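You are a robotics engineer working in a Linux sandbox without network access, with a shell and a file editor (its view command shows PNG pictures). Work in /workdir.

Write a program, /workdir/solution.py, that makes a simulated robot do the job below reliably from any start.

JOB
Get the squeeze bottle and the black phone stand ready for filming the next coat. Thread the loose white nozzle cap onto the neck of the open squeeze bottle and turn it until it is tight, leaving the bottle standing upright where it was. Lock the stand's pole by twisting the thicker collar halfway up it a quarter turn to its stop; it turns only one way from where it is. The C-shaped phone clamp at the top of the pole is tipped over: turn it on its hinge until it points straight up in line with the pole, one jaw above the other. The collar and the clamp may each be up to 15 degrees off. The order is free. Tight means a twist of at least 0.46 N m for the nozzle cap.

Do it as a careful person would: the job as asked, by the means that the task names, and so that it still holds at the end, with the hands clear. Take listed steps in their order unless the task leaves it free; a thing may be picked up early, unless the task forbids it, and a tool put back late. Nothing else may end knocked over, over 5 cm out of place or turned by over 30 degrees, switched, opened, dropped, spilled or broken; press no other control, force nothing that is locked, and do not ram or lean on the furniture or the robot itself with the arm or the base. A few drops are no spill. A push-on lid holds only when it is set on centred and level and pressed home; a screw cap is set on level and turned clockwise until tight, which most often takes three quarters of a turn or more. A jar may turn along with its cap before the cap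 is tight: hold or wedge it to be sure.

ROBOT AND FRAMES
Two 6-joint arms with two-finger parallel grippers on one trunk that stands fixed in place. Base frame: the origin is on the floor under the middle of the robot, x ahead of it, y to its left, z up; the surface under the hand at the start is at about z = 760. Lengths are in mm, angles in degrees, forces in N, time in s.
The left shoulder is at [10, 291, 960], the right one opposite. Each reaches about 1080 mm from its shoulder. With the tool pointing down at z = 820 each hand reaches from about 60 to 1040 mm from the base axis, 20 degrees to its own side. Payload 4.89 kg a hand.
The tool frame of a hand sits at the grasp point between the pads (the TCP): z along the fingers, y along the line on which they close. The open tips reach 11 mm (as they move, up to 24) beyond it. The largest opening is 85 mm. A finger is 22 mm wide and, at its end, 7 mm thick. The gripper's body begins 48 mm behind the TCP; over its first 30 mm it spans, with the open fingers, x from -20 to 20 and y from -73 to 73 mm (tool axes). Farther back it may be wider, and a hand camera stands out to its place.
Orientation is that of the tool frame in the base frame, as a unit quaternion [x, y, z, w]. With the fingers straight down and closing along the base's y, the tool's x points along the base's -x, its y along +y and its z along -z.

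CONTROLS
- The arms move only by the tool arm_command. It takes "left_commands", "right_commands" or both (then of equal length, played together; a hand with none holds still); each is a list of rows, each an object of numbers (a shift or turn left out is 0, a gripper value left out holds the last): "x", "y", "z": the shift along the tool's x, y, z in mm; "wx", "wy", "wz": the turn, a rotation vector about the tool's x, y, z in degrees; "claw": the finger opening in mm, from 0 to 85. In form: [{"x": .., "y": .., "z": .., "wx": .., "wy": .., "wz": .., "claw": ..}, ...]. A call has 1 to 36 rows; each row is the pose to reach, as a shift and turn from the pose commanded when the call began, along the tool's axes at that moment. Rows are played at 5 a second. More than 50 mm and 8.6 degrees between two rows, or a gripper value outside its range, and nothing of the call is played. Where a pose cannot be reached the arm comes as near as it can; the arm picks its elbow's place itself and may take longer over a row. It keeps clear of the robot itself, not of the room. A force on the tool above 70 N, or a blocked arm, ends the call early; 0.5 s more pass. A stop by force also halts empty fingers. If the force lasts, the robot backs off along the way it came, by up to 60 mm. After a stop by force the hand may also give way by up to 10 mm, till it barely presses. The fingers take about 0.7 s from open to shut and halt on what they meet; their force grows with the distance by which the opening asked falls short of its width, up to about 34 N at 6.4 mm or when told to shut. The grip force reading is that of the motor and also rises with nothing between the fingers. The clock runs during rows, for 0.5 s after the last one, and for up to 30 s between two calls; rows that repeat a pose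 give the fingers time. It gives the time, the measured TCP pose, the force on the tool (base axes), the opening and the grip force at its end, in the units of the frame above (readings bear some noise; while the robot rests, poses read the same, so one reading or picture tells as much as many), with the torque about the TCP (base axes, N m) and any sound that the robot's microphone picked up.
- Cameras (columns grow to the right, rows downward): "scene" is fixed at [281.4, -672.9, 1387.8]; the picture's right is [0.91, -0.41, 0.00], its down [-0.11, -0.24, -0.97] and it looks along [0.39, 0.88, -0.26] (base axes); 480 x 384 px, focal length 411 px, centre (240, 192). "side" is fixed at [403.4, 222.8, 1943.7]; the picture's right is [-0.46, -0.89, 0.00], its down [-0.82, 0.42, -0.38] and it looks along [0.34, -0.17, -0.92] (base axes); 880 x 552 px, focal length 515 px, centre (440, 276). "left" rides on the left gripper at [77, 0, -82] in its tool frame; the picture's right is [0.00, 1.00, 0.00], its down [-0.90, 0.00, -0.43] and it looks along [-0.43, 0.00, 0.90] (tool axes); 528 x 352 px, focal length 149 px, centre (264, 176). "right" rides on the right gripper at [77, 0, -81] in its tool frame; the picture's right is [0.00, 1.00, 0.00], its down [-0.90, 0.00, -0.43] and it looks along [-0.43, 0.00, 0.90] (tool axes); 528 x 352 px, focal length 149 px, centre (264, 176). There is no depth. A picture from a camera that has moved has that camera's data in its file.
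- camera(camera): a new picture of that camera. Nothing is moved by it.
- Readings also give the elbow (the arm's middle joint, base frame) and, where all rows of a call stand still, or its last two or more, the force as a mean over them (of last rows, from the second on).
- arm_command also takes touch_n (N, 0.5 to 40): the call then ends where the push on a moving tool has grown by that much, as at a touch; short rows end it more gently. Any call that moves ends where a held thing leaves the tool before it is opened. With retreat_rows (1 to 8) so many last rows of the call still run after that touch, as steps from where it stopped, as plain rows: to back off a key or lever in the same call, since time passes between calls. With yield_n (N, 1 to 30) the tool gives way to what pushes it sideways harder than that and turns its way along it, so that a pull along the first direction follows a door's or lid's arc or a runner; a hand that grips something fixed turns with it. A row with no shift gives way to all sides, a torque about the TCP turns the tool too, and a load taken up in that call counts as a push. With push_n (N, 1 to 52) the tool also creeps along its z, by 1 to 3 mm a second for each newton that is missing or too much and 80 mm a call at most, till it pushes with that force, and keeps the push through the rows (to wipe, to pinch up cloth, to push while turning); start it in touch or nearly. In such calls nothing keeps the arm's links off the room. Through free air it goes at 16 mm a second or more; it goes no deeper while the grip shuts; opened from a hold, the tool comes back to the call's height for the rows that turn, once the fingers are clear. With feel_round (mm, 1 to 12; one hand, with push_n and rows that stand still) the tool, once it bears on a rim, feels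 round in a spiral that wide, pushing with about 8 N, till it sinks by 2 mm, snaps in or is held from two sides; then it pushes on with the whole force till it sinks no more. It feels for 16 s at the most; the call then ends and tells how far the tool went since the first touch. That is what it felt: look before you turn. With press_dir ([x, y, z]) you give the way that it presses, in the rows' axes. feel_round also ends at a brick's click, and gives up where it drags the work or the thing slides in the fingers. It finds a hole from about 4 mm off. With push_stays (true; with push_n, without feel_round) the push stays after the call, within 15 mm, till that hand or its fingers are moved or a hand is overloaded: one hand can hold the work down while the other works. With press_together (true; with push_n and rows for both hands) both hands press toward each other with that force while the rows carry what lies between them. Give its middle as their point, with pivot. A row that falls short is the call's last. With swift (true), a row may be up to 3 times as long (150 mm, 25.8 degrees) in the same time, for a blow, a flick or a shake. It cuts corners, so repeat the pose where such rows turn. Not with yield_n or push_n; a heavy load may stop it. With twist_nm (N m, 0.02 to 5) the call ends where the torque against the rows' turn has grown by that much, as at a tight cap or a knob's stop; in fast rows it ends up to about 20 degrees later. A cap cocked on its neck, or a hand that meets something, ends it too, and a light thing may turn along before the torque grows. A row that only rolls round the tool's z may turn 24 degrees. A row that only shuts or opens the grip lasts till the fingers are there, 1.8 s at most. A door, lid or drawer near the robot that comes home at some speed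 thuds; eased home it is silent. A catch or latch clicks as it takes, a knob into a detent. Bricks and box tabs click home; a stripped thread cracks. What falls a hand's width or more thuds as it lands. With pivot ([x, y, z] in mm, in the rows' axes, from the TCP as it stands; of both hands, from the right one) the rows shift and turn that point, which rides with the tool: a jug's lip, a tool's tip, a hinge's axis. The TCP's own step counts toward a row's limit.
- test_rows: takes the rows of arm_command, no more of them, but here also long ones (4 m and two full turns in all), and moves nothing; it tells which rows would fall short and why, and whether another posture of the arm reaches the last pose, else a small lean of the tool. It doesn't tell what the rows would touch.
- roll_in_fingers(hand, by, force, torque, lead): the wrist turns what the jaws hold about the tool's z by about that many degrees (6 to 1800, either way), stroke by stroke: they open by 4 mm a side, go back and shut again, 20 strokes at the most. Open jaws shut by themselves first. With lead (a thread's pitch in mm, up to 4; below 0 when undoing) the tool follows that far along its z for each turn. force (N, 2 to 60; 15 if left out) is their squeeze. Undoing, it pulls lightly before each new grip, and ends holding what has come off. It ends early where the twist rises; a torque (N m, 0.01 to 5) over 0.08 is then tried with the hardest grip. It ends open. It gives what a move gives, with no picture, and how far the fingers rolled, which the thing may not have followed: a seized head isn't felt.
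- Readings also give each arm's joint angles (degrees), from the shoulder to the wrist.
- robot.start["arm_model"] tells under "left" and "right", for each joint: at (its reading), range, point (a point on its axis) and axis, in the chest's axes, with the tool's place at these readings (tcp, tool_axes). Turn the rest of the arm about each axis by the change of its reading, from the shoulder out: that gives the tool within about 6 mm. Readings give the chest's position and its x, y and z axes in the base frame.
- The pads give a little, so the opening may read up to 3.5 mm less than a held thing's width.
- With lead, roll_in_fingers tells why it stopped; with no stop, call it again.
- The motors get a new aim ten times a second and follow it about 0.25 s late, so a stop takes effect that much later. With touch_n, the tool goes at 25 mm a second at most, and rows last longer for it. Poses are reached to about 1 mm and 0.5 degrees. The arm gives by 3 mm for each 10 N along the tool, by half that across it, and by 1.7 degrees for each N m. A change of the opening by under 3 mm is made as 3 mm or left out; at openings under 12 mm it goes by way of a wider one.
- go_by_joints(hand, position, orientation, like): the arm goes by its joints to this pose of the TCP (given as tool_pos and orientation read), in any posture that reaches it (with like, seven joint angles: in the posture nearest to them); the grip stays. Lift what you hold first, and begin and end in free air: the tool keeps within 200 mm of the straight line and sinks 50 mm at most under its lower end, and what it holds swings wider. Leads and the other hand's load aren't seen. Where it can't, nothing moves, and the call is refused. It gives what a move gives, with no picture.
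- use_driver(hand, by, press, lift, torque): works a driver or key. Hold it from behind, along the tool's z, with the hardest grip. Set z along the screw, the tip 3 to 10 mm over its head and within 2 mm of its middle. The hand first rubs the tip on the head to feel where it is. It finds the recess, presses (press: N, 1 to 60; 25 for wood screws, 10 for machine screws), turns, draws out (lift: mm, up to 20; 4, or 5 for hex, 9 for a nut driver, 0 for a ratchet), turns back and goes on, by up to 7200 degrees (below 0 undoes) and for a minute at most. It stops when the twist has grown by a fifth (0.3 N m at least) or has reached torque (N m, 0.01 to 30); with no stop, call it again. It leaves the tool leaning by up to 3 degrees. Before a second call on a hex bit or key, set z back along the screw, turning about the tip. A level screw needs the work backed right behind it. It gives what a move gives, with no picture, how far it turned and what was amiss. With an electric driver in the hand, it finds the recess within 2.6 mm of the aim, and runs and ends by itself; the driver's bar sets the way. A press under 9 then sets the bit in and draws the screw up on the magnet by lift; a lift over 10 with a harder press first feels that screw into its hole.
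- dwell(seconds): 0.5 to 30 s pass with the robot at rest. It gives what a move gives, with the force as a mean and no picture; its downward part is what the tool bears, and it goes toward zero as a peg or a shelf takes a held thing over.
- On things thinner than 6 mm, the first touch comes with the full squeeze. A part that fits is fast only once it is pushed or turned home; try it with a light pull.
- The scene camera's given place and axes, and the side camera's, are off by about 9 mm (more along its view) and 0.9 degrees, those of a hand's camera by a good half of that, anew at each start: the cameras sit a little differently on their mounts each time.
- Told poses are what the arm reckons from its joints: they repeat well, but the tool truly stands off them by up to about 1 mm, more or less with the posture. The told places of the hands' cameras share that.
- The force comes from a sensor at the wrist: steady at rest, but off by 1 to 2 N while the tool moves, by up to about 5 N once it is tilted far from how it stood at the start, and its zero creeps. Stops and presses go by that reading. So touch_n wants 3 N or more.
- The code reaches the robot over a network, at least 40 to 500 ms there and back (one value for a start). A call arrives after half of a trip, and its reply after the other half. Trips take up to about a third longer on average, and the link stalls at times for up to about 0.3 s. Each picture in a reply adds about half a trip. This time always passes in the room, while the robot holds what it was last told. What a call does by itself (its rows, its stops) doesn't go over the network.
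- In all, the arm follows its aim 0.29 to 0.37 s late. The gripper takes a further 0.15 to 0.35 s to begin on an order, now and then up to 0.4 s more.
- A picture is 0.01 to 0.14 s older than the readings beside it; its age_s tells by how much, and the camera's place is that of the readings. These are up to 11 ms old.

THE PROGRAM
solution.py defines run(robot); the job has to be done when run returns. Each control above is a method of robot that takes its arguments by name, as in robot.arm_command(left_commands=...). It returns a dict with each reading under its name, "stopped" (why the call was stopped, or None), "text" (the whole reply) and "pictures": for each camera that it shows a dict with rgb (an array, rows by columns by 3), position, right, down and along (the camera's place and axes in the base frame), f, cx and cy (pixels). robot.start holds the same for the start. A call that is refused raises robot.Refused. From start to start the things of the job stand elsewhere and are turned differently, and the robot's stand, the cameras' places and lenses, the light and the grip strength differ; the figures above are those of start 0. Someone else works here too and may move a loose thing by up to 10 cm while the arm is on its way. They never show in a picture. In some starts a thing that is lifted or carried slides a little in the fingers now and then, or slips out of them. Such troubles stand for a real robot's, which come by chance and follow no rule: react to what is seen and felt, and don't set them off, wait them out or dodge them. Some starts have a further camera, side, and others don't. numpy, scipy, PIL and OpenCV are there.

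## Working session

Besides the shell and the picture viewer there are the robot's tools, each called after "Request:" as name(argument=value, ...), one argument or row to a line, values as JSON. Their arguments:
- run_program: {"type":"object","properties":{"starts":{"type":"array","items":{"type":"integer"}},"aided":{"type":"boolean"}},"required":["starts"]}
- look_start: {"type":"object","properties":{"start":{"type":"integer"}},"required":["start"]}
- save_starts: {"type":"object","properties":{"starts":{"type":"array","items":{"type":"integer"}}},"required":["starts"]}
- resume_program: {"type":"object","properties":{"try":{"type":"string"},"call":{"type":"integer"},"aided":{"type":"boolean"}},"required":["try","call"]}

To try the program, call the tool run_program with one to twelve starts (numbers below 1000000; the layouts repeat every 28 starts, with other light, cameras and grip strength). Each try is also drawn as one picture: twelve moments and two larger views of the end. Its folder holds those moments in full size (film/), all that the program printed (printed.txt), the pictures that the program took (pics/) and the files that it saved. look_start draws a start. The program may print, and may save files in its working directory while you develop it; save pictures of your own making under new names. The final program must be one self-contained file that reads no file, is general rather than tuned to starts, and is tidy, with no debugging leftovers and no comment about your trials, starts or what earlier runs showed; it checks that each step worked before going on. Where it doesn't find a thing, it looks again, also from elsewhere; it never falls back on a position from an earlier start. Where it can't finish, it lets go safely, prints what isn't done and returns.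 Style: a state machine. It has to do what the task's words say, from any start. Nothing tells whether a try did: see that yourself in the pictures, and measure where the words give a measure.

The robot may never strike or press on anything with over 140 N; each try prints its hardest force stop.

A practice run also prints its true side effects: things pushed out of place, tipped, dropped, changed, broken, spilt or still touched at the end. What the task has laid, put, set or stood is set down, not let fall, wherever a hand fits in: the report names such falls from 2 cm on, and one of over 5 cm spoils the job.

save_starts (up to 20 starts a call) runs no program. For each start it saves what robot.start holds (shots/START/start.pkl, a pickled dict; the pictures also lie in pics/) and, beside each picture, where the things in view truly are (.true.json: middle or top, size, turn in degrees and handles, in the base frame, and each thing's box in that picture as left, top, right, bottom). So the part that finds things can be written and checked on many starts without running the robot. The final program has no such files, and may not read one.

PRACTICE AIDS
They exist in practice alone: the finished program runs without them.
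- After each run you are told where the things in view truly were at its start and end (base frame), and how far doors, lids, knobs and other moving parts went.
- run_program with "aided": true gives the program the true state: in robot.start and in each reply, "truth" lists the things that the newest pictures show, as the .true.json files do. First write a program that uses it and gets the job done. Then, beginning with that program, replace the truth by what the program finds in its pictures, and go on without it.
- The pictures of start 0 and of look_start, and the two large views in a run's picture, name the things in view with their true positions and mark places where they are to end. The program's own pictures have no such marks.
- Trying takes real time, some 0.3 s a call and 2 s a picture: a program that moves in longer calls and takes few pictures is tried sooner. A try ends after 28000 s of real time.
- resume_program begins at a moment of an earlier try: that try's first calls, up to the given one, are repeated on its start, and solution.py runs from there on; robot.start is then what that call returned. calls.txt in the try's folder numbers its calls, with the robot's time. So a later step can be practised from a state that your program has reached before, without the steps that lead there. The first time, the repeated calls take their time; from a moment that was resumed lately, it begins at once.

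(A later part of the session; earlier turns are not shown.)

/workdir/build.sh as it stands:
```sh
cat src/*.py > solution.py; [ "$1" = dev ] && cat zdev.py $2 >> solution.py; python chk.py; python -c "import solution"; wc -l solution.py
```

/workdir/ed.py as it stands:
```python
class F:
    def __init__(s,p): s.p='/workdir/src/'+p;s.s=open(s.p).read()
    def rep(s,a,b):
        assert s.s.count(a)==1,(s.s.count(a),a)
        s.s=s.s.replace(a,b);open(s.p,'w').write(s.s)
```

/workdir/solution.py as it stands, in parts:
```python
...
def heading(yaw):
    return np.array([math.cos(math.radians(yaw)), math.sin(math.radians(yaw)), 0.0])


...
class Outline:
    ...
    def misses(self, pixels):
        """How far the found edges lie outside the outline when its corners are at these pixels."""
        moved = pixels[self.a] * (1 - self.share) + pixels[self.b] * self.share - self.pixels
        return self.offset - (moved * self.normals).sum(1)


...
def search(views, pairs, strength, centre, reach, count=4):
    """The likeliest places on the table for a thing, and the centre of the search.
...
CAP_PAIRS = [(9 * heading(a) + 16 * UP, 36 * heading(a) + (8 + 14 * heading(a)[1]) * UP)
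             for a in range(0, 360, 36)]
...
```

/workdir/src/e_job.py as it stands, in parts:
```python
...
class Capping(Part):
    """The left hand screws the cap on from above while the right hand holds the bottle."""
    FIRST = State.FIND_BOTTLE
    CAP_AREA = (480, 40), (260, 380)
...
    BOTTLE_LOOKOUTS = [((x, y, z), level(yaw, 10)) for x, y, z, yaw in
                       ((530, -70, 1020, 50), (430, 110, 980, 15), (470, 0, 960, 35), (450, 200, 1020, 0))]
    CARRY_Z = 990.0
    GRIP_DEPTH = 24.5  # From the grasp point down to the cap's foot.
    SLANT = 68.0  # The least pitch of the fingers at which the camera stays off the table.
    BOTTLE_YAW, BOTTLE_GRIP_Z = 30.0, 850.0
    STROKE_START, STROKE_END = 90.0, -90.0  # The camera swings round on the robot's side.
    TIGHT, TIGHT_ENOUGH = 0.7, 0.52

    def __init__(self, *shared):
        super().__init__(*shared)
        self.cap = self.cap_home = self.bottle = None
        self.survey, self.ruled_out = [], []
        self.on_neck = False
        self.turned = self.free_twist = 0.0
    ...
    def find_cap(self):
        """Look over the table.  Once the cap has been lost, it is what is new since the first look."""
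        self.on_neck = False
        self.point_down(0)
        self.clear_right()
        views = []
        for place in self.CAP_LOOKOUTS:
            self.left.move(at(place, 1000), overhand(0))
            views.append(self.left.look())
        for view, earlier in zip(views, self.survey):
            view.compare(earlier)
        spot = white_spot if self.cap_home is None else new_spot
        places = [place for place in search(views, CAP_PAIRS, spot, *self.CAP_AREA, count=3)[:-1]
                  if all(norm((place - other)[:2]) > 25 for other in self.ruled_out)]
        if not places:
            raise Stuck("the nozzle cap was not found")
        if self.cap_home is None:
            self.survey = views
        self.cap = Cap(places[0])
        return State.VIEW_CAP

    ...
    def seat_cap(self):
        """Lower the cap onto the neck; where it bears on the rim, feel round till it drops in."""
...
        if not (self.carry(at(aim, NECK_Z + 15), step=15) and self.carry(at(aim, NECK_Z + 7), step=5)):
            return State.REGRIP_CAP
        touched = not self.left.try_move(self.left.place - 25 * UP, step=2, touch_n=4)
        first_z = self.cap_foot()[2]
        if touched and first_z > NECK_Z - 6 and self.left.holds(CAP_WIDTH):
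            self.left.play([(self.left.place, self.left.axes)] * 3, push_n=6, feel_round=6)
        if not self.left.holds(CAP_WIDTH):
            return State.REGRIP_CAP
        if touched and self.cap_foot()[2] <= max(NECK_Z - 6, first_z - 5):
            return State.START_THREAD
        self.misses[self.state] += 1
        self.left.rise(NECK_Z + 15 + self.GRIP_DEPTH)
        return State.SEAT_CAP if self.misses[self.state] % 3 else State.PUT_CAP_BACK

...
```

View /workdir/v/a.png

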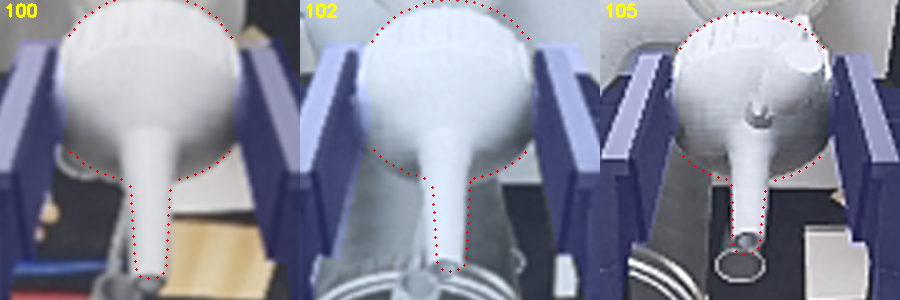

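```bash
cd /workdir && python - <<'E'
from ed import F
f=F('e_job.py')
f.rep("    CAP_AREA = (480, 40), (260, 380)\n","    CAP_AREA = (480, 80), (260, 340)\n    ROLLING_AREA = (480, 80), (260, 520)\n")
f.rep('''        spot = white_spot if self.cap_home is None else new_spot
        places = [place for place in search(views, CAP_PAIRS, spot, *self.CAP_AREA, count=3)[:-1]
''','''        spot, area = (white_spot, self.CAP_AREA) if self.cap_home is None else (new_spot, self.ROLLING_AREA)
        places = [place for place in search(views, CAP_PAIRS, spot, *area, count=3)[:-1]
''')
f.rep("        aim = self.bottle + (0, -7, 7)[self.misses[self.state] % 3] * heading(self.STROKE_START - 20)\n",
      "        aim = self.bottle[:2] + self.SEAT_OFFSETS[self.misses[self.state] % len(self.SEAT_OFFSETS)]\n")
f.rep("if self.misses[self.state] % 3 else","if self.misses[self.state] % len(self.SEAT_OFFSETS) else")
f.rep("    STROKE_START, STROKE_END =","    SEAT_OFFSETS = [(0, 0), (-2, -6), (2, 6), (-4, 1), (4, -2)]\n    STROKE_START, STROKE_END =")
E
sh build.sh; sed -n '/^class Capping/,/def hold_bottle/p' solution.py | grep -nE "^    def |^    [A-Z]" | cut -c1-110 | tr -s ' ' | tr '\n' ';' | cut -c1-1500; echo; grep -nE "#|open\(\"|pickle|truth" solution.py | grep -v -- "-----" | cut -c1-170
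```

```text
undefined set() unused set() no method set()
long []
1222 solution.py
3: FIRST = State.FIND_BOTTLE;4: CAP_AREA = (480, 80), (260, 340);5: ROLLING_AREA = (480, 80), (260, 520);6: CAP_LOOKOUTS = [(410, 290), (630, 240), (630, 0), (410, -160), (440, 70)];7: BOTTLE_LOOKOUTS = [((x, y, z), level(yaw, 10)) for x, y, z, yaw in;9: CARRY_Z = 990.0;10: GRIP_DEPTH = 24.5 # From the grasp point down to the cap's foot.;11: SLANT = 68.0 # The least pitch of the fingers at which the camera stays off the table.;12: BOTTLE_YAW, BOTTLE_GRIP_Z = 30.0, 850.0;13: SEAT_OFFSETS = [(0, 0), (-2, -6), (2, 6), (-4, 1), (4, -2)];14: STROKE_START, STROKE_END = 90.0, -90.0 # The camera swings round on the robot's side.;15: TIGHT, TIGHT_ENOUGH = 0.7, 0.52;17: def __init__(self, *shared):;25: def left_to_do(self):;28: def let_go(self):;35: def clear_right(self):;42: def before_bottle(self, distance, z):;45: def cap_foot(self):;49: def carry(self, foot, **options):;58: def lift_cap(self):;66: def set_cap_down(self):;76: def spares_bottle(self, axes):;82: def reach_for_cap(self, choices, depth):;102: def take_cap(self, choices, depth, anyhow=False):;113: def point_down(self, yaw):;118: def find_bottle(self):;125: def find_cap(self):;146: def view_cap(self):;165: def drag_cap(self):;177: def right_cap(self):;194: def pick_cap(self):;201: def carry_cap(self):;207: def hold_bottle(self):;

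26:# Geometry
102:# Pictures and outline fitting
130:        self.anchor = self.origin  # The point that the camera is known to see in the right place.
320:# Finding the things
350:# The cap, from its foot: a skirt with a cone, and the nozzle.  A tether with a stopper sticks out sideways.
357:TETHER = np.array([(12, 3, 26), (17, 3, 27), (22, 3, 29), (26, 6, 36), (29, 6, 38), (32, 6, 38)])  # Spots beside it.
444:# The bottle is clear: what shows is its cream-coloured liquid and, from near, a seam round its wall.
491:# The stand: base, pole, collar, pole, neck and hinge from the collar's middle; the clamp from the hinge.
545:# The hands
558:        self.braced = False  # While it grips a standing thing, the hand is sprung off its aim.
681:# The state machine
685:NUDGE = 130.0  # How far round its last place a thing is sought first, in case someone has moved it.
759:    GRIP_DEPTH = 24.5  # From the grasp point down to the cap's foot.
760:    SLANT = 68.0  # The least pitch of the fingers at which the camera stays off the table.
763:    STROKE_START, STROKE_END = 90.0, -90.0  # The camera swings round on the robot's side.
1085:    STROKE = (12.0, 47.0)  # The right hand's headings at the collar; beyond them its arm nears the lamp.
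```

Request:
run_program(
  starts=[1120,1121,1122,1123,1124,1125,1126,1127],
)

```text
start 1120: the program ran to its end; ended at 367 s after 170 calls; force stops 0; side effects: none; picture: runs/022_start1120/film.png
truly, at the start (base frame, mm): squeeze bottle middle [606.0, 199.0, 842.0], turned -114.0 degrees; stand twist clutch middle [862.0, 53.0, 971.0], turned to 90.0 degrees (shut 0.0, open 90.0); phone holder middle [880.0, 64.0, 1189.0], turned to 80.0 degrees (shut 0.0, open 80.0)
truly, at the end (base frame, mm): squeeze bottle middle [607.0, 199.0, 842.0], turned -125.0 degrees; stand twist clutch middle [860.0, 53.0, 971.0], turned to 0.0 degrees (shut 0.0, open 90.0); phone holder middle [858.0, 65.0, 1208.0], turned to 0.1 degrees (shut 0.0, open 80.0); bottle tip cap middle [616.0, 225.0, 944.0], turned to 73.1 degrees (shut 0.0, open 100.0); clear cup lid middle [713.0, 283.0, 933.0], turned -90.0 degrees; stand pole middle [860.0, 53.0, 1013.0], slid to 0.7 (shut 0.0, open 130.0); phone holder jaw middle [858.0, 70.0, 1243.0], slid to -0.0 (shut 0.0, open 28.0); nozzle cap middle [607.0, 199.0, 935.0], turned -95.0 degrees; crumpled paper scrap middle [726.0, 251.0, 889.0], turned -29.0 degrees; crumpled paper scrap middle [701.0, 249.0, 888.0], turned -118.0 degrees; crumpled paper scrap middle [682.0, 269.0, 891.0], turned -8.0 degrees; crumpled paper scrap middle [742.0, 267.0, 888.0], turned -20.0 degrees; crumpled paper scrap middle [685.0, 290.0, 891.0], turned -54.0 degrees; crumpled paper scrap middle [701.0, 305.0, 892.0], turned 116.0 degrees; crumpled paper scrap middle [714.0, 247.0, 875.0], turned 99.0 degrees; crumpled paper scrap middle [725.0, 308.0, 888.0], turned -142.0 degrees
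truly, parts that move: stand twist clutch turns from 0 (shut) to 90 (open) degrees: 90 at the start, -0 to 90 on the way, 0 at the end; phone holder turns from 0 (shut) to 80 (open) degrees: 80 at the start, -0 to 80 on the way, 0.1 at the end; bottle tip cap turns from 0 (shut) to 100 (open) degrees: 72 at the start, 72 to 73.1 on the way, 73.1 at the end; left turner arm turns from 0 (shut) to 360 (open) degrees: 0 at the start, 0 to 0 on the way, 0 at the end; right turner arm turns from 0 (shut) to 360 (open) degrees: -0 at the start, -0 to -0 on the way, -0 at the end; stand pole slides from 0 (shut) to 130 (open) mm: 0.1 at the start, 0 to 1.1 on the way, 0.7 at the end; work lamp head turns from 0 (shut) to 45 (open) degrees: 0 at the start, 0 to 0 on the way, 0 at the end; phone holder jaw slides from 0 (shut) to 28 (open) mm: -0 at the start, -0 to -0 on the way, -0 at the end
The cap is tight: 0.77 N m after 367 degrees.
The collar is at its stop after 97 degrees, and the clamp is 0 degrees off the pole.

start 1121: the program ran to its end; ended at 256 s after 129 calls; force stops 0; side effects: none; picture: runs/022_start1121/film.png
truly, at the start (base frame, mm): squeeze bottle middle [581.0, 129.0, 842.0], turned -158.0 degrees; stand twist clutch middle [862.0, 53.0, 971.0], turned to 90.0 degrees (shut 0.0, open 90.0); phone holder middle [880.0, 64.0, 1189.0], turned to 80.0 degrees (shut 0.0, open 80.0)
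truly, at the end (base frame, mm): squeeze bottle middle [581.0, 130.0, 842.0], turned -157.0 degrees; stand twist clutch middle [859.0, 54.0, 971.0], turned to 0.0 degrees (shut 0.0, open 90.0); phone holder middle [857.0, 66.0, 1208.0], turned to 0.1 degrees (shut 0.0, open 80.0); clear cup lid middle [713.0, 283.0, 933.0], turned -90.0 degrees; stand pole middle [859.0, 54.0, 1014.0], slid to 1.2 (shut 0.0, open 130.0); phone holder jaw middle [857.0, 71.0, 1244.0], slid to -0.0 (shut 0.0, open 28.0); bottle tip cap middle [586.0, 157.0, 944.0], turned to 72.5 degrees (shut 0.0, open 100.0); crumpled paper scrap middle [726.0, 251.0, 889.0], turned -29.0 degrees; crumpled paper scrap middle [701.0, 249.0, 888.0], turned -118.0 degrees; crumpled paper scrap middle [682.0, 269.0, 891.0], turned -8.0 degrees; nozzle cap middle [581.0, 130.0, 935.0], turned -86.0 degrees; crumpled paper scrap middle [742.0, 267.0, 888.0], turned -20.0 degrees; crumpled paper scrap middle [685.0, 290.0, 891.0], turned -54.0 degrees; crumpled paper scrap middle [689.0, 259.0, 878.0], turned -124.0 degrees; crumpled paper scrap middle [714.0, 247.0, 875.0], turned 99.0 degrees; crumpled paper scrap middle [736.0, 256.0, 874.0], turned 176.0 degrees
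truly, parts that move: stand twist clutch turns from 0 (shut) to 90 (open) degrees: 90 at the start, -0 to 90 on the way, 0 at the end; phone holder turns from 0 (shut) to 80 (open) degrees: 80 at the start, -0 to 80 on the way, 0.1 at the end; bottle tip cap turns from 0 (shut) to 100 (open) degrees: 72 at the start, 72 to 72.5 on the way, 72.5 at the end; left turner arm turns from 0 (shut) to 360 (open) degrees: 0 at the start, 0 to 0 on the way, 0 at the end; right turner arm turns from 0 (shut) to 360 (open) degrees: -0 at the start, -0 to -0 on the way, -0 at the end; stand pole slides from 0 (shut) to 130 (open) mm: 0.1 at the start, -0 to 1.6 on the way, 1.2 at the end; work lamp head turns from 0 (shut) to 45 (open) degrees: 0 at the start, 0 to 0 on the way, 0 at the end; phone holder jaw slides from 0 (shut) to 28 (open) mm: -0 at the start, -0 to -0 on the way, -0 at the end
The cap is tight: 0.85 N m after 358 degrees.
The collar is at its stop after 103 degrees, and the clamp is 1 degrees off the pole.

start 1122: the program ran to its end; ended at 250 s after 127 calls; force stops 0; side effects: none; picture: runs/022_start1122/film.png
truly, at the start (base frame, mm): squeeze bottle middle [595.0, 129.0, 842.0], turned -55.0 degrees; stand twist clutch middle [862.0, 53.0, 971.0], turned to 90.0 degrees (shut 0.0, open 90.0); phone holder middle [880.0, 64.0, 1189.0], turned to 80.0 degrees (shut 0.0, open 80.0)
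truly, at the end (base frame, mm): squeeze bottle middle [596.0, 129.0, 842.0], turned -56.0 degrees; stand twist clutch middle [863.0, 50.0, 971.0], turned to 0.2 degrees (shut 0.0, open 90.0); phone holder middle [860.0, 61.0, 1207.0], turned to 0.0 degrees (shut 0.0, open 80.0); clear cup lid middle [713.0, 283.0, 933.0], turned -90.0 degrees; stand pole middle [862.0, 50.0, 1013.0], slid to -0.0 (shut 0.0, open 130.0); bottle tip cap middle [599.0, 156.0, 944.0], turned to 72.5 degrees (shut 0.0, open 100.0); phone holder jaw middle [860.0, 67.0, 1243.0], slid to -0.0 (shut 0.0, open 28.0); nozzle cap middle [596.0, 129.0, 935.0], turned -83.0 degrees; crumpled paper scrap middle [726.0, 251.0, 889.0], turned -29.0 degrees; crumpled paper scrap middle [701.0, 249.0, 888.0], turned -118.0 degrees; crumpled paper scrap middle [682.0, 269.0, 891.0], turned -8.0 degrees; crumpled paper scrap middle [685.0, 290.0, 891.0], turned -54.0 degrees; crumpled paper scrap middle [689.0, 259.0, 878.0], turned -124.0 degrees; crumpled paper scrap middle [714.0, 247.0, 875.0], turned 99.0 degrees; crumpled paper scrap middle [736.0, 256.0, 874.0], turned 176.0 degrees; crumpled paper scrap middle [682.0, 279.0, 876.0], turned -133.0 degrees
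truly, parts that move: stand twist clutch turns from 0 (shut) to 90 (open) degrees: 90 at the start, 0.1 to 90 on the way, 0.2 at the end; phone holder turns from 0 (shut) to 80 (open) degrees: 80 at the start, 0 to 80 on the way, 0 at the end; bottle tip cap turns from 0 (shut) to 100 (open) degrees: 72 at the start, 72 to 72.5 on the way, 72.5 at the end; left turner arm turns from 0 (shut) to 360 (open) degrees: 0 at the start, 0 to 0 on the way, 0 at the end; right turner arm turns from 0 (shut) to 360 (open) degrees: -0 at the start, -0 to -0 on the way, -0 at the end; stand pole slides from 0 (shut) to 130 (open) mm: 0.1 at the start, -0 to 0.6 on the way, -0 at the end; work lamp head turns from 0 (shut) to 45 (open) degrees: 0 at the start, 0 to 0 on the way, 0 at the end; phone holder jaw slides from 0 (shut) to 28 (open) mm: -0 at the start, -0 to -0 on the way, -0 at the end
The cap is tight: 0.81 N m after 355 degrees.
The collar is at its stop after 96 degrees, and the clamp is 1 degrees off the pole.

start 1123: the program ran to its end; ended at 246 s after 132 calls; force stops 0; side effects: none; picture: runs/022_start1123/film.png
truly, at the start (base frame, mm): squeeze bottle middle [685.0, 137.0, 842.0], turned -69.0 degrees; stand twist clutch middle [912.0, 53.0, 971.0], turned to 90.0 degrees (shut 0.0, open 90.0); phone holder middle [930.0, 64.0, 1189.0], turned to 80.0 degrees (shut 0.0, open 80.0)
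truly, at the end (base frame, mm): squeeze bottle middle [687.0, 135.0, 842.0], turned -72.0 degrees; stand twist clutch middle [913.0, 51.0, 971.0], turned to 1.8 degrees (shut 0.0, open 90.0); phone holder middle [910.0, 63.0, 1207.0], turned to 0.0 degrees (shut 0.0, open 80.0); bottle tip cap middle [692.0, 162.0, 944.0], turned to 72.5 degrees (shut 0.0, open 100.0); clear cup lid middle [763.0, 283.0, 933.0], turned -90.0 degrees; stand pole middle [912.0, 51.0, 1013.0], slid to -0.0 (shut 0.0, open 130.0); phone holder jaw middle [910.0, 68.0, 1243.0], slid to -0.0 (shut 0.0, open 28.0); nozzle cap middle [687.0, 135.0, 935.0], turned -86.0 degrees; crumpled paper scrap middle [735.0, 290.0, 891.0], turned -54.0 degrees; steel drying cup middle [763.0, 279.0, 848.0], turned -90.0 degrees; left turner arm middle [602.0, -221.0, 858.0], turned to 0.0 degrees (shut 0.0, open 360.0); left cup turner middle [723.0, -215.0, 825.0], turned -88.0 degrees; blue motor lead middle [913.0, -145.0, 797.0]; used medicine cup middle [890.0, -88.0, 781.0], turned -90.0 degrees; top-coated pen barrel middle [704.0, -5.0, 767.0], turned 127.0 degrees; stemless wine tumbler middle [922.0, -227.0, 802.0], turned -90.0 degrees
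truly, parts that move: stand twist clutch turns from 0 (shut) to 90 (open) degrees: 90 at the start, 1 to 90 on the way, 1.8 at the end; phone holder turns from 0 (shut) to 80 (open) degrees: 80 at the start, -0 to 80 on the way, 0 at the end; bottle tip cap turns from 0 (shut) to 100 (open) degrees: 72 at the start, 72 to 72.5 on the way, 72.5 at the end; left turner arm turns from 0 (shut) to 360 (open) degrees: 0 at the start, 0 to 0 on the way, 0 at the end; right turner arm turns from 0 (shut) to 360 (open) degrees: -0 at the start, -0 to -0 on the way, -0 at the end; stand pole slides from 0 (shut) to 130 (open) mm: 0.1 at the start, 0 to 0.7 on the way, -0 at the end; work lamp head turns from 0 (shut) to 45 (open) degrees: 0 at the start, 0 to 0 on the way, 0 at the end; heat gun button slides from 0 (shut) to 2 (open) mm: -0 at the start, -0 to -0 on the way, -0 at the end
The cap is tight: 0.83 N m after 358 degrees.
The collar is at its stop after 93 degrees, and the clamp is 1 degrees off the pole.

start 1124: the program ran to its end; ended at 267 s after 128 calls; force stops 0; side effects: none; picture: runs/022_start1124/film.png
truly, at the start (base frame, mm): squeeze bottle middle [654.0, 154.0, 842.0], turned 88.0 degrees; stand twist clutch middle [862.0, 53.0, 971.0], turned to 90.0 degrees (shut 0.0, open 90.0); phone holder middle [880.0, 64.0, 1189.0], turned to 80.0 degrees (shut 0.0, open 80.0)
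truly, at the end (base frame, mm): squeeze bottle middle [655.0, 152.0, 842.0], turned 87.0 degrees; stand twist clutch middle [859.0, 53.0, 971.0], turned to 1.7 degrees (shut 0.0, open 90.0); phone holder middle [856.0, 65.0, 1210.0], turned to 0.2 degrees (shut 0.0, open 80.0); bottle tip cap middle [661.0, 179.0, 944.0], turned to 72.6 degrees (shut 0.0, open 100.0); clear cup lid middle [713.0, 283.0, 933.0], turned -90.0 degrees; nozzle cap middle [655.0, 152.0, 935.0], turned -89.0 degrees; stand pole middle [859.0, 53.0, 1015.0], slid to 2.5 (shut 0.0, open 130.0); phone holder jaw middle [856.0, 70.0, 1245.0], slid to -0.0 (shut 0.0, open 28.0); crumpled paper scrap middle [701.0, 250.0, 888.0], turned -118.0 degrees; crumpled paper scrap middle [726.0, 251.0, 889.0], turned -29.0 degrees; crumpled paper scrap middle [682.0, 269.0, 891.0], turned -8.0 degrees; crumpled paper scrap middle [742.0, 268.0, 888.0], turned -20.0 degrees; crumpled paper scrap middle [685.0, 290.0, 891.0], turned -54.0 degrees; crumpled paper scrap middle [701.0, 305.0, 892.0], turned 116.0 degrees; crumpled paper scrap middle [689.0, 259.0, 878.0], turned -124.0 degrees; crumpled paper scrap middle [714.0, 247.0, 875.0], turned 99.0 degrees
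truly, parts that move: stand twist clutch turns from 0 (shut) to 90 (open) degrees: 90 at the start, 0.9 to 90 on the way, 1.7 at the end; phone holder turns from 0 (shut) to 80 (open) degrees: 80 at the start, 0 to 80 on the way, 0.2 at the end; left turner arm turns from 0 (shut) to 360 (open) degrees: 0 at the start, 0 to 0 on the way, 0 at the end; right turner arm turns from 0 (shut) to 360 (open) degrees: -0 at the start, -0 to -0 on the way, -0 at the end; bottle tip cap turns from 0 (shut) to 100 (open) degrees: 72 at the start, 72 to 72.6 on the way, 72.6 at the end; stand pole slides from 0 (shut) to 130 (open) mm: 0.1 at the start, -0 to 2.9 on the way, 2.5 at the end; work lamp head turns from 0 (shut) to 45 (open) degrees: 0 at the start, 0 to 0 on the way, 0 at the end; phone holder jaw slides from 0 (shut) to 28 (open) mm: -0 at the start, -0 to -0 on the way, -0 at the end
The cap is tight: 0.84 N m after 359 degrees.
The collar is at its stop after 93 degrees, and the clamp is 0 degrees off the pole.

start 1125: the program ran to its end; ended at 642 s after 255 calls; force stops 0; side effects: none; picture: runs/022_start1125/film.png
truly, at the start (base frame, mm): squeeze bottle middle [573.0, 254.0, 842.0], turned -173.0 degrees; stand twist clutch middle [862.0, 53.0, 971.0], turned to 90.0 degrees (shut 0.0, open 90.0); phone holder middle [880.0, 64.0, 1189.0], turned to 80.0 degrees (shut 0.0, open 80.0)
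truly, at the end (base frame, mm): squeeze bottle middle [573.0, 259.0, 842.0], turned -175.0 degrees; stand twist clutch middle [860.0, 53.0, 971.0], turned to 0.0 degrees (shut 0.0, open 90.0); phone holder middle [858.0, 65.0, 1209.0], turned to 0.0 degrees (shut 0.0, open 80.0); clear cup lid middle [713.0, 283.0, 933.0], turned -90.0 degrees; stand pole middle [860.0, 53.0, 1014.0], slid to 1.5 (shut 0.0, open 130.0); phone holder jaw middle [857.0, 70.0, 1244.0], slid to -0.0 (shut 0.0, open 28.0); bottle tip cap middle [567.0, 232.0, 943.0], turned to 74.4 degrees (shut 0.0, open 100.0); nozzle cap middle [573.0, 259.0, 935.0], turned 92.0 degrees; crumpled paper scrap middle [726.0, 251.0, 889.0], turned -29.0 degrees; crumpled paper scrap middle [701.0, 249.0, 888.0], turned -118.0 degrees; crumpled paper scrap middle [682.0, 269.0, 891.0], turned -8.0 degrees; crumpled paper scrap middle [742.0, 267.0, 888.0], turned -20.0 degrees; crumpled paper scrap middle [685.0, 290.0, 891.0], turned -54.0 degrees; crumpled paper scrap middle [701.0, 305.0, 892.0], turned 116.0 degrees; crumpled paper scrap middle [689.0, 259.0, 878.0], turned -124.0 degrees; crumpled paper scrap middle [714.0, 247.0, 875.0], turned 99.0 degrees
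truly, parts that move: stand twist clutch turns from 0 (shut) to 90 (open) degrees: 90 at the start, -0 to 90 on the way, 0 at the end; phone holder turns from 0 (shut) to 80 (open) degrees: 80 at the start, -0 to 80 on the way, 0 at the end; left turner arm turns from 0 (shut) to 360 (open) degrees: 0 at the start, 0 to 0 on the way, 0 at the end; right turner arm turns from 0 (shut) to 360 (open) degrees: -0 at the start, -0 to -0 on the way, -0 at the end; bottle tip cap turns from 0 (shut) to 100 (open) degrees: 72 at the start, 72 to 74.4 on the way, 74.4 at the end; stand pole slides from 0 (shut) to 130 (open) mm: 0.1 at the start, -0 to 2 on the way, 1.5 at the end; work lamp head turns from 0 (shut) to 45 (open) degrees: 0 at the start, 0 to 0 on the way, 0 at the end; phone holder jaw slides from 0 (shut) to 28 (open) mm: -0 at the start, -0 to -0 on the way, -0 at the end
The cap is tight: 0.79 N m after 360 degrees.
The collar is at its stop after 97 degrees, and the clamp is 0 degrees off the pole.

start 1126: the program ran to its end; ended at 454 s after 230 calls; force stops 0; side effects: none; picture: runs/022_start1126/film.png
truly, at the start (base frame, mm): squeeze bottle middle [693.0, 119.0, 842.0], turned -49.0 degrees; stand twist clutch middle [862.0, 53.0, 971.0], turned to 90.0 degrees (shut 0.0, open 90.0); phone holder middle [880.0, 64.0, 1189.0], turned to 80.0 degrees (shut 0.0, open 80.0)
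truly, at the end (base frame, mm): squeeze bottle middle [693.0, 119.0, 842.0], turned -49.0 degrees; stand twist clutch middle [860.0, 52.0, 971.0], turned to 0.6 degrees (shut 0.0, open 90.0); phone holder middle [857.0, 63.0, 1208.0], turned to 0.0 degrees (shut 0.0, open 80.0); clear cup lid middle [713.0, 283.0, 933.0], turned -90.0 degrees; stand pole middle [859.0, 52.0, 1014.0], slid to 1.4 (shut 0.0, open 130.0); bottle tip cap middle [689.0, 92.0, 943.0], turned to 74.1 degrees (shut 0.0, open 100.0); phone holder jaw middle [857.0, 69.0, 1244.0], slid to -0.0 (shut 0.0, open 28.0); nozzle cap middle [693.0, 119.0, 935.0], turned 96.0 degrees; crumpled paper scrap middle [726.0, 251.0, 889.0], turned -29.0 degrees; crumpled paper scrap middle [701.0, 249.0, 888.0], turned -118.0 degrees; crumpled paper scrap middle [682.0, 269.0, 891.0], turned -8.0 degrees; crumpled paper scrap middle [742.0, 267.0, 888.0], turned -20.0 degrees; crumpled paper scrap middle [685.0, 290.0, 891.0], turned -54.0 degrees; crumpled paper scrap middle [701.0, 305.0, 892.0], turned 116.0 degrees; crumpled paper scrap middle [689.0, 259.0, 878.0], turned -124.0 degrees; crumpled paper scrap middle [714.0, 247.0, 875.0], turned 99.0 degrees
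truly, parts that move: stand twist clutch turns from 0 (shut) to 90 (open) degrees: 90 at the start, -0 to 90 on the way, 0.6 at the end; phone holder turns from 0 (shut) to 80 (open) degrees: 80 at the start, -0 to 80 on the way, 0 at the end; left turner arm turns from 0 (shut) to 360 (open) degrees: 0 at the start, 0 to 0 on the way, 0 at the end; right turner arm turns from 0 (shut) to 360 (open) degrees: -0 at the start, -0 to -0 on the way, -0 at the end; bottle tip cap turns from 0 (shut) to 100 (open) degrees: 72 at the start, 72 to 74.1 on the way, 74.1 at the end; stand pole slides from 0 (shut) to 130 (open) mm: 0.1 at the start, 0 to 1.9 on the way, 1.4 at the end; work lamp head turns from 0 (shut) to 45 (open) degrees: 0 at the start, 0 to 0 on the way, 0 at the end; phone holder jaw slides from 0 (shut) to 28 (open) mm: -0 at the start, -0 to -0 on the way, -0 at the end
The cap is tight: 0.72 N m after 354 degrees.
The collar is at its stop after 104 degrees, and the clamp is 0 degrees off the pole.

start 1127: the program ran to its end; ended at 647 s after 271 calls; force stops 0; side effects: none; picture: runs/022_start1127/film.png
truly, at the start (base frame, mm): squeeze bottle middle [658.0, 72.0, 842.0], turned -95.0 degrees; stand twist clutch middle [862.0, -47.0, 971.0], turned to 90.0 degrees (shut 0.0, open 90.0); phone holder middle [880.0, -36.0, 1189.0], turned to 80.0 degrees (shut 0.0, open 80.0)
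truly, at the end (base frame, mm): squeeze bottle middle [658.0, 70.0, 842.0], turned -98.0 degrees; stand twist clutch middle [862.0, -49.0, 971.0], turned to 2.0 degrees (shut 0.0, open 90.0); phone holder middle [859.0, -37.0, 1207.0], turned to 0.1 degrees (shut 0.0, open 80.0); bottle tip cap middle [655.0, 43.0, 943.0], turned to 74.5 degrees (shut 0.0, open 100.0); clear cup lid middle [713.0, 183.0, 933.0], turned -90.0 degrees; nozzle cap middle [658.0, 70.0, 935.0], turned 97.0 degrees; stand pole middle [861.0, -49.0, 1013.0], slid to 0.1 (shut 0.0, open 130.0); phone holder jaw middle [859.0, -32.0, 1243.0], slid to -0.0 (shut 0.0, open 28.0); crumpled paper scrap middle [726.0, 151.0, 889.0], turned -29.0 degrees; crumpled paper scrap middle [701.0, 149.0, 888.0], turned -118.0 degrees; crumpled paper scrap middle [682.0, 169.0, 891.0], turned -8.0 degrees; crumpled paper scrap middle [742.0, 167.0, 888.0], turned -20.0 degrees; crumpled paper scrap middle [685.0, 190.0, 891.0], turned -54.0 degrees; crumpled paper scrap middle [701.0, 205.0, 892.0], turned 116.0 degrees; crumpled paper scrap middle [689.0, 159.0, 878.0], turned -124.0 degrees; crumpled paper scrap middle [714.0, 147.0, 875.0], turned 99.0 degrees
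truly, parts that move: stand twist clutch turns from 0 (shut) to 90 (open) degrees: 90 at the start, 1.8 to 90 on the way, 2 at the end; phone holder turns from 0 (shut) to 80 (open) degrees: 80 at the start, -0 to 80 on the way, 0.1 at the end; left turner arm turns from 0 (shut) to 360 (open) degrees: 0 at the start, 0 to 0 on the way, 0 at the end; bottle tip cap turns from 0 (shut) to 100 (open) degrees: 72 at the start, 72 to 74.5 on the way, 74.5 at the end; right turner arm turns from 0 (shut) to 360 (open) degrees: -0 at the start, -0 to -0 on the way, -0 at the end; work lamp head turns from 0 (shut) to 45 (open) degrees: 0 at the start, 0 to 0 on the way, 0 at the end; stand pole slides from 0 (shut) to 130 (open) mm: 0.1 at the start, 0 to 0.5 on the way, 0.1 at the end; phone holder jaw slides from 0 (shut) to 28 (open) mm: -0 at the start, -0 to -0 on the way, -0 at the end
The cap is tight: 0.71 N m after 354 degrees.
The collar is at its stop after 95 degrees, and the clamp is 1 degrees off the pole.
```

```bash
cd /workdir && ls runs | tail -20 && for s in 1120 1125 1126 1127; do echo == $s; ls runs/022_start$s; cat runs/022_start$s/printed.txt | tail -20; done
```

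```text
021_start100
021_start101
021_start102
021_start103
021_start104
021_start105
021_start106
021_start107
021_start108
021_start109
021_start110
021_start111
022_start1120
022_start1121
022_start1122
022_start1123
022_start1124
022_start1125
022_start1126
022_start1127
== 1120
calls.txt
film
film.png
pics
printed.txt
solution.py
The cap is tight: 0.77 N m after 367 degrees.
The collar is at its stop after 97 degrees, and the clamp is 0 degrees off the pole.
== 1125
calls.txt
film
film.png
pics
printed.txt
solution.py
The cap is tight: 0.79 N m after 360 degrees.
The collar is at its stop after 97 degrees, and the clamp is 0 degrees off the pole.
== 1126
calls.txt
film
film.png
pics
printed.txt
solution.py
The cap is tight: 0.72 N m after 354 degrees.
The collar is at its stop after 104 degrees, and the clamp is 0 degrees off the pole.
== 1127
calls.txt
film
film.png
pics
printed.txt
solution.py
The cap is tight: 0.71 N m after 354 degrees.
The collar is at its stop after 95 degrees, and the clamp is 1 degrees off the pole.
```

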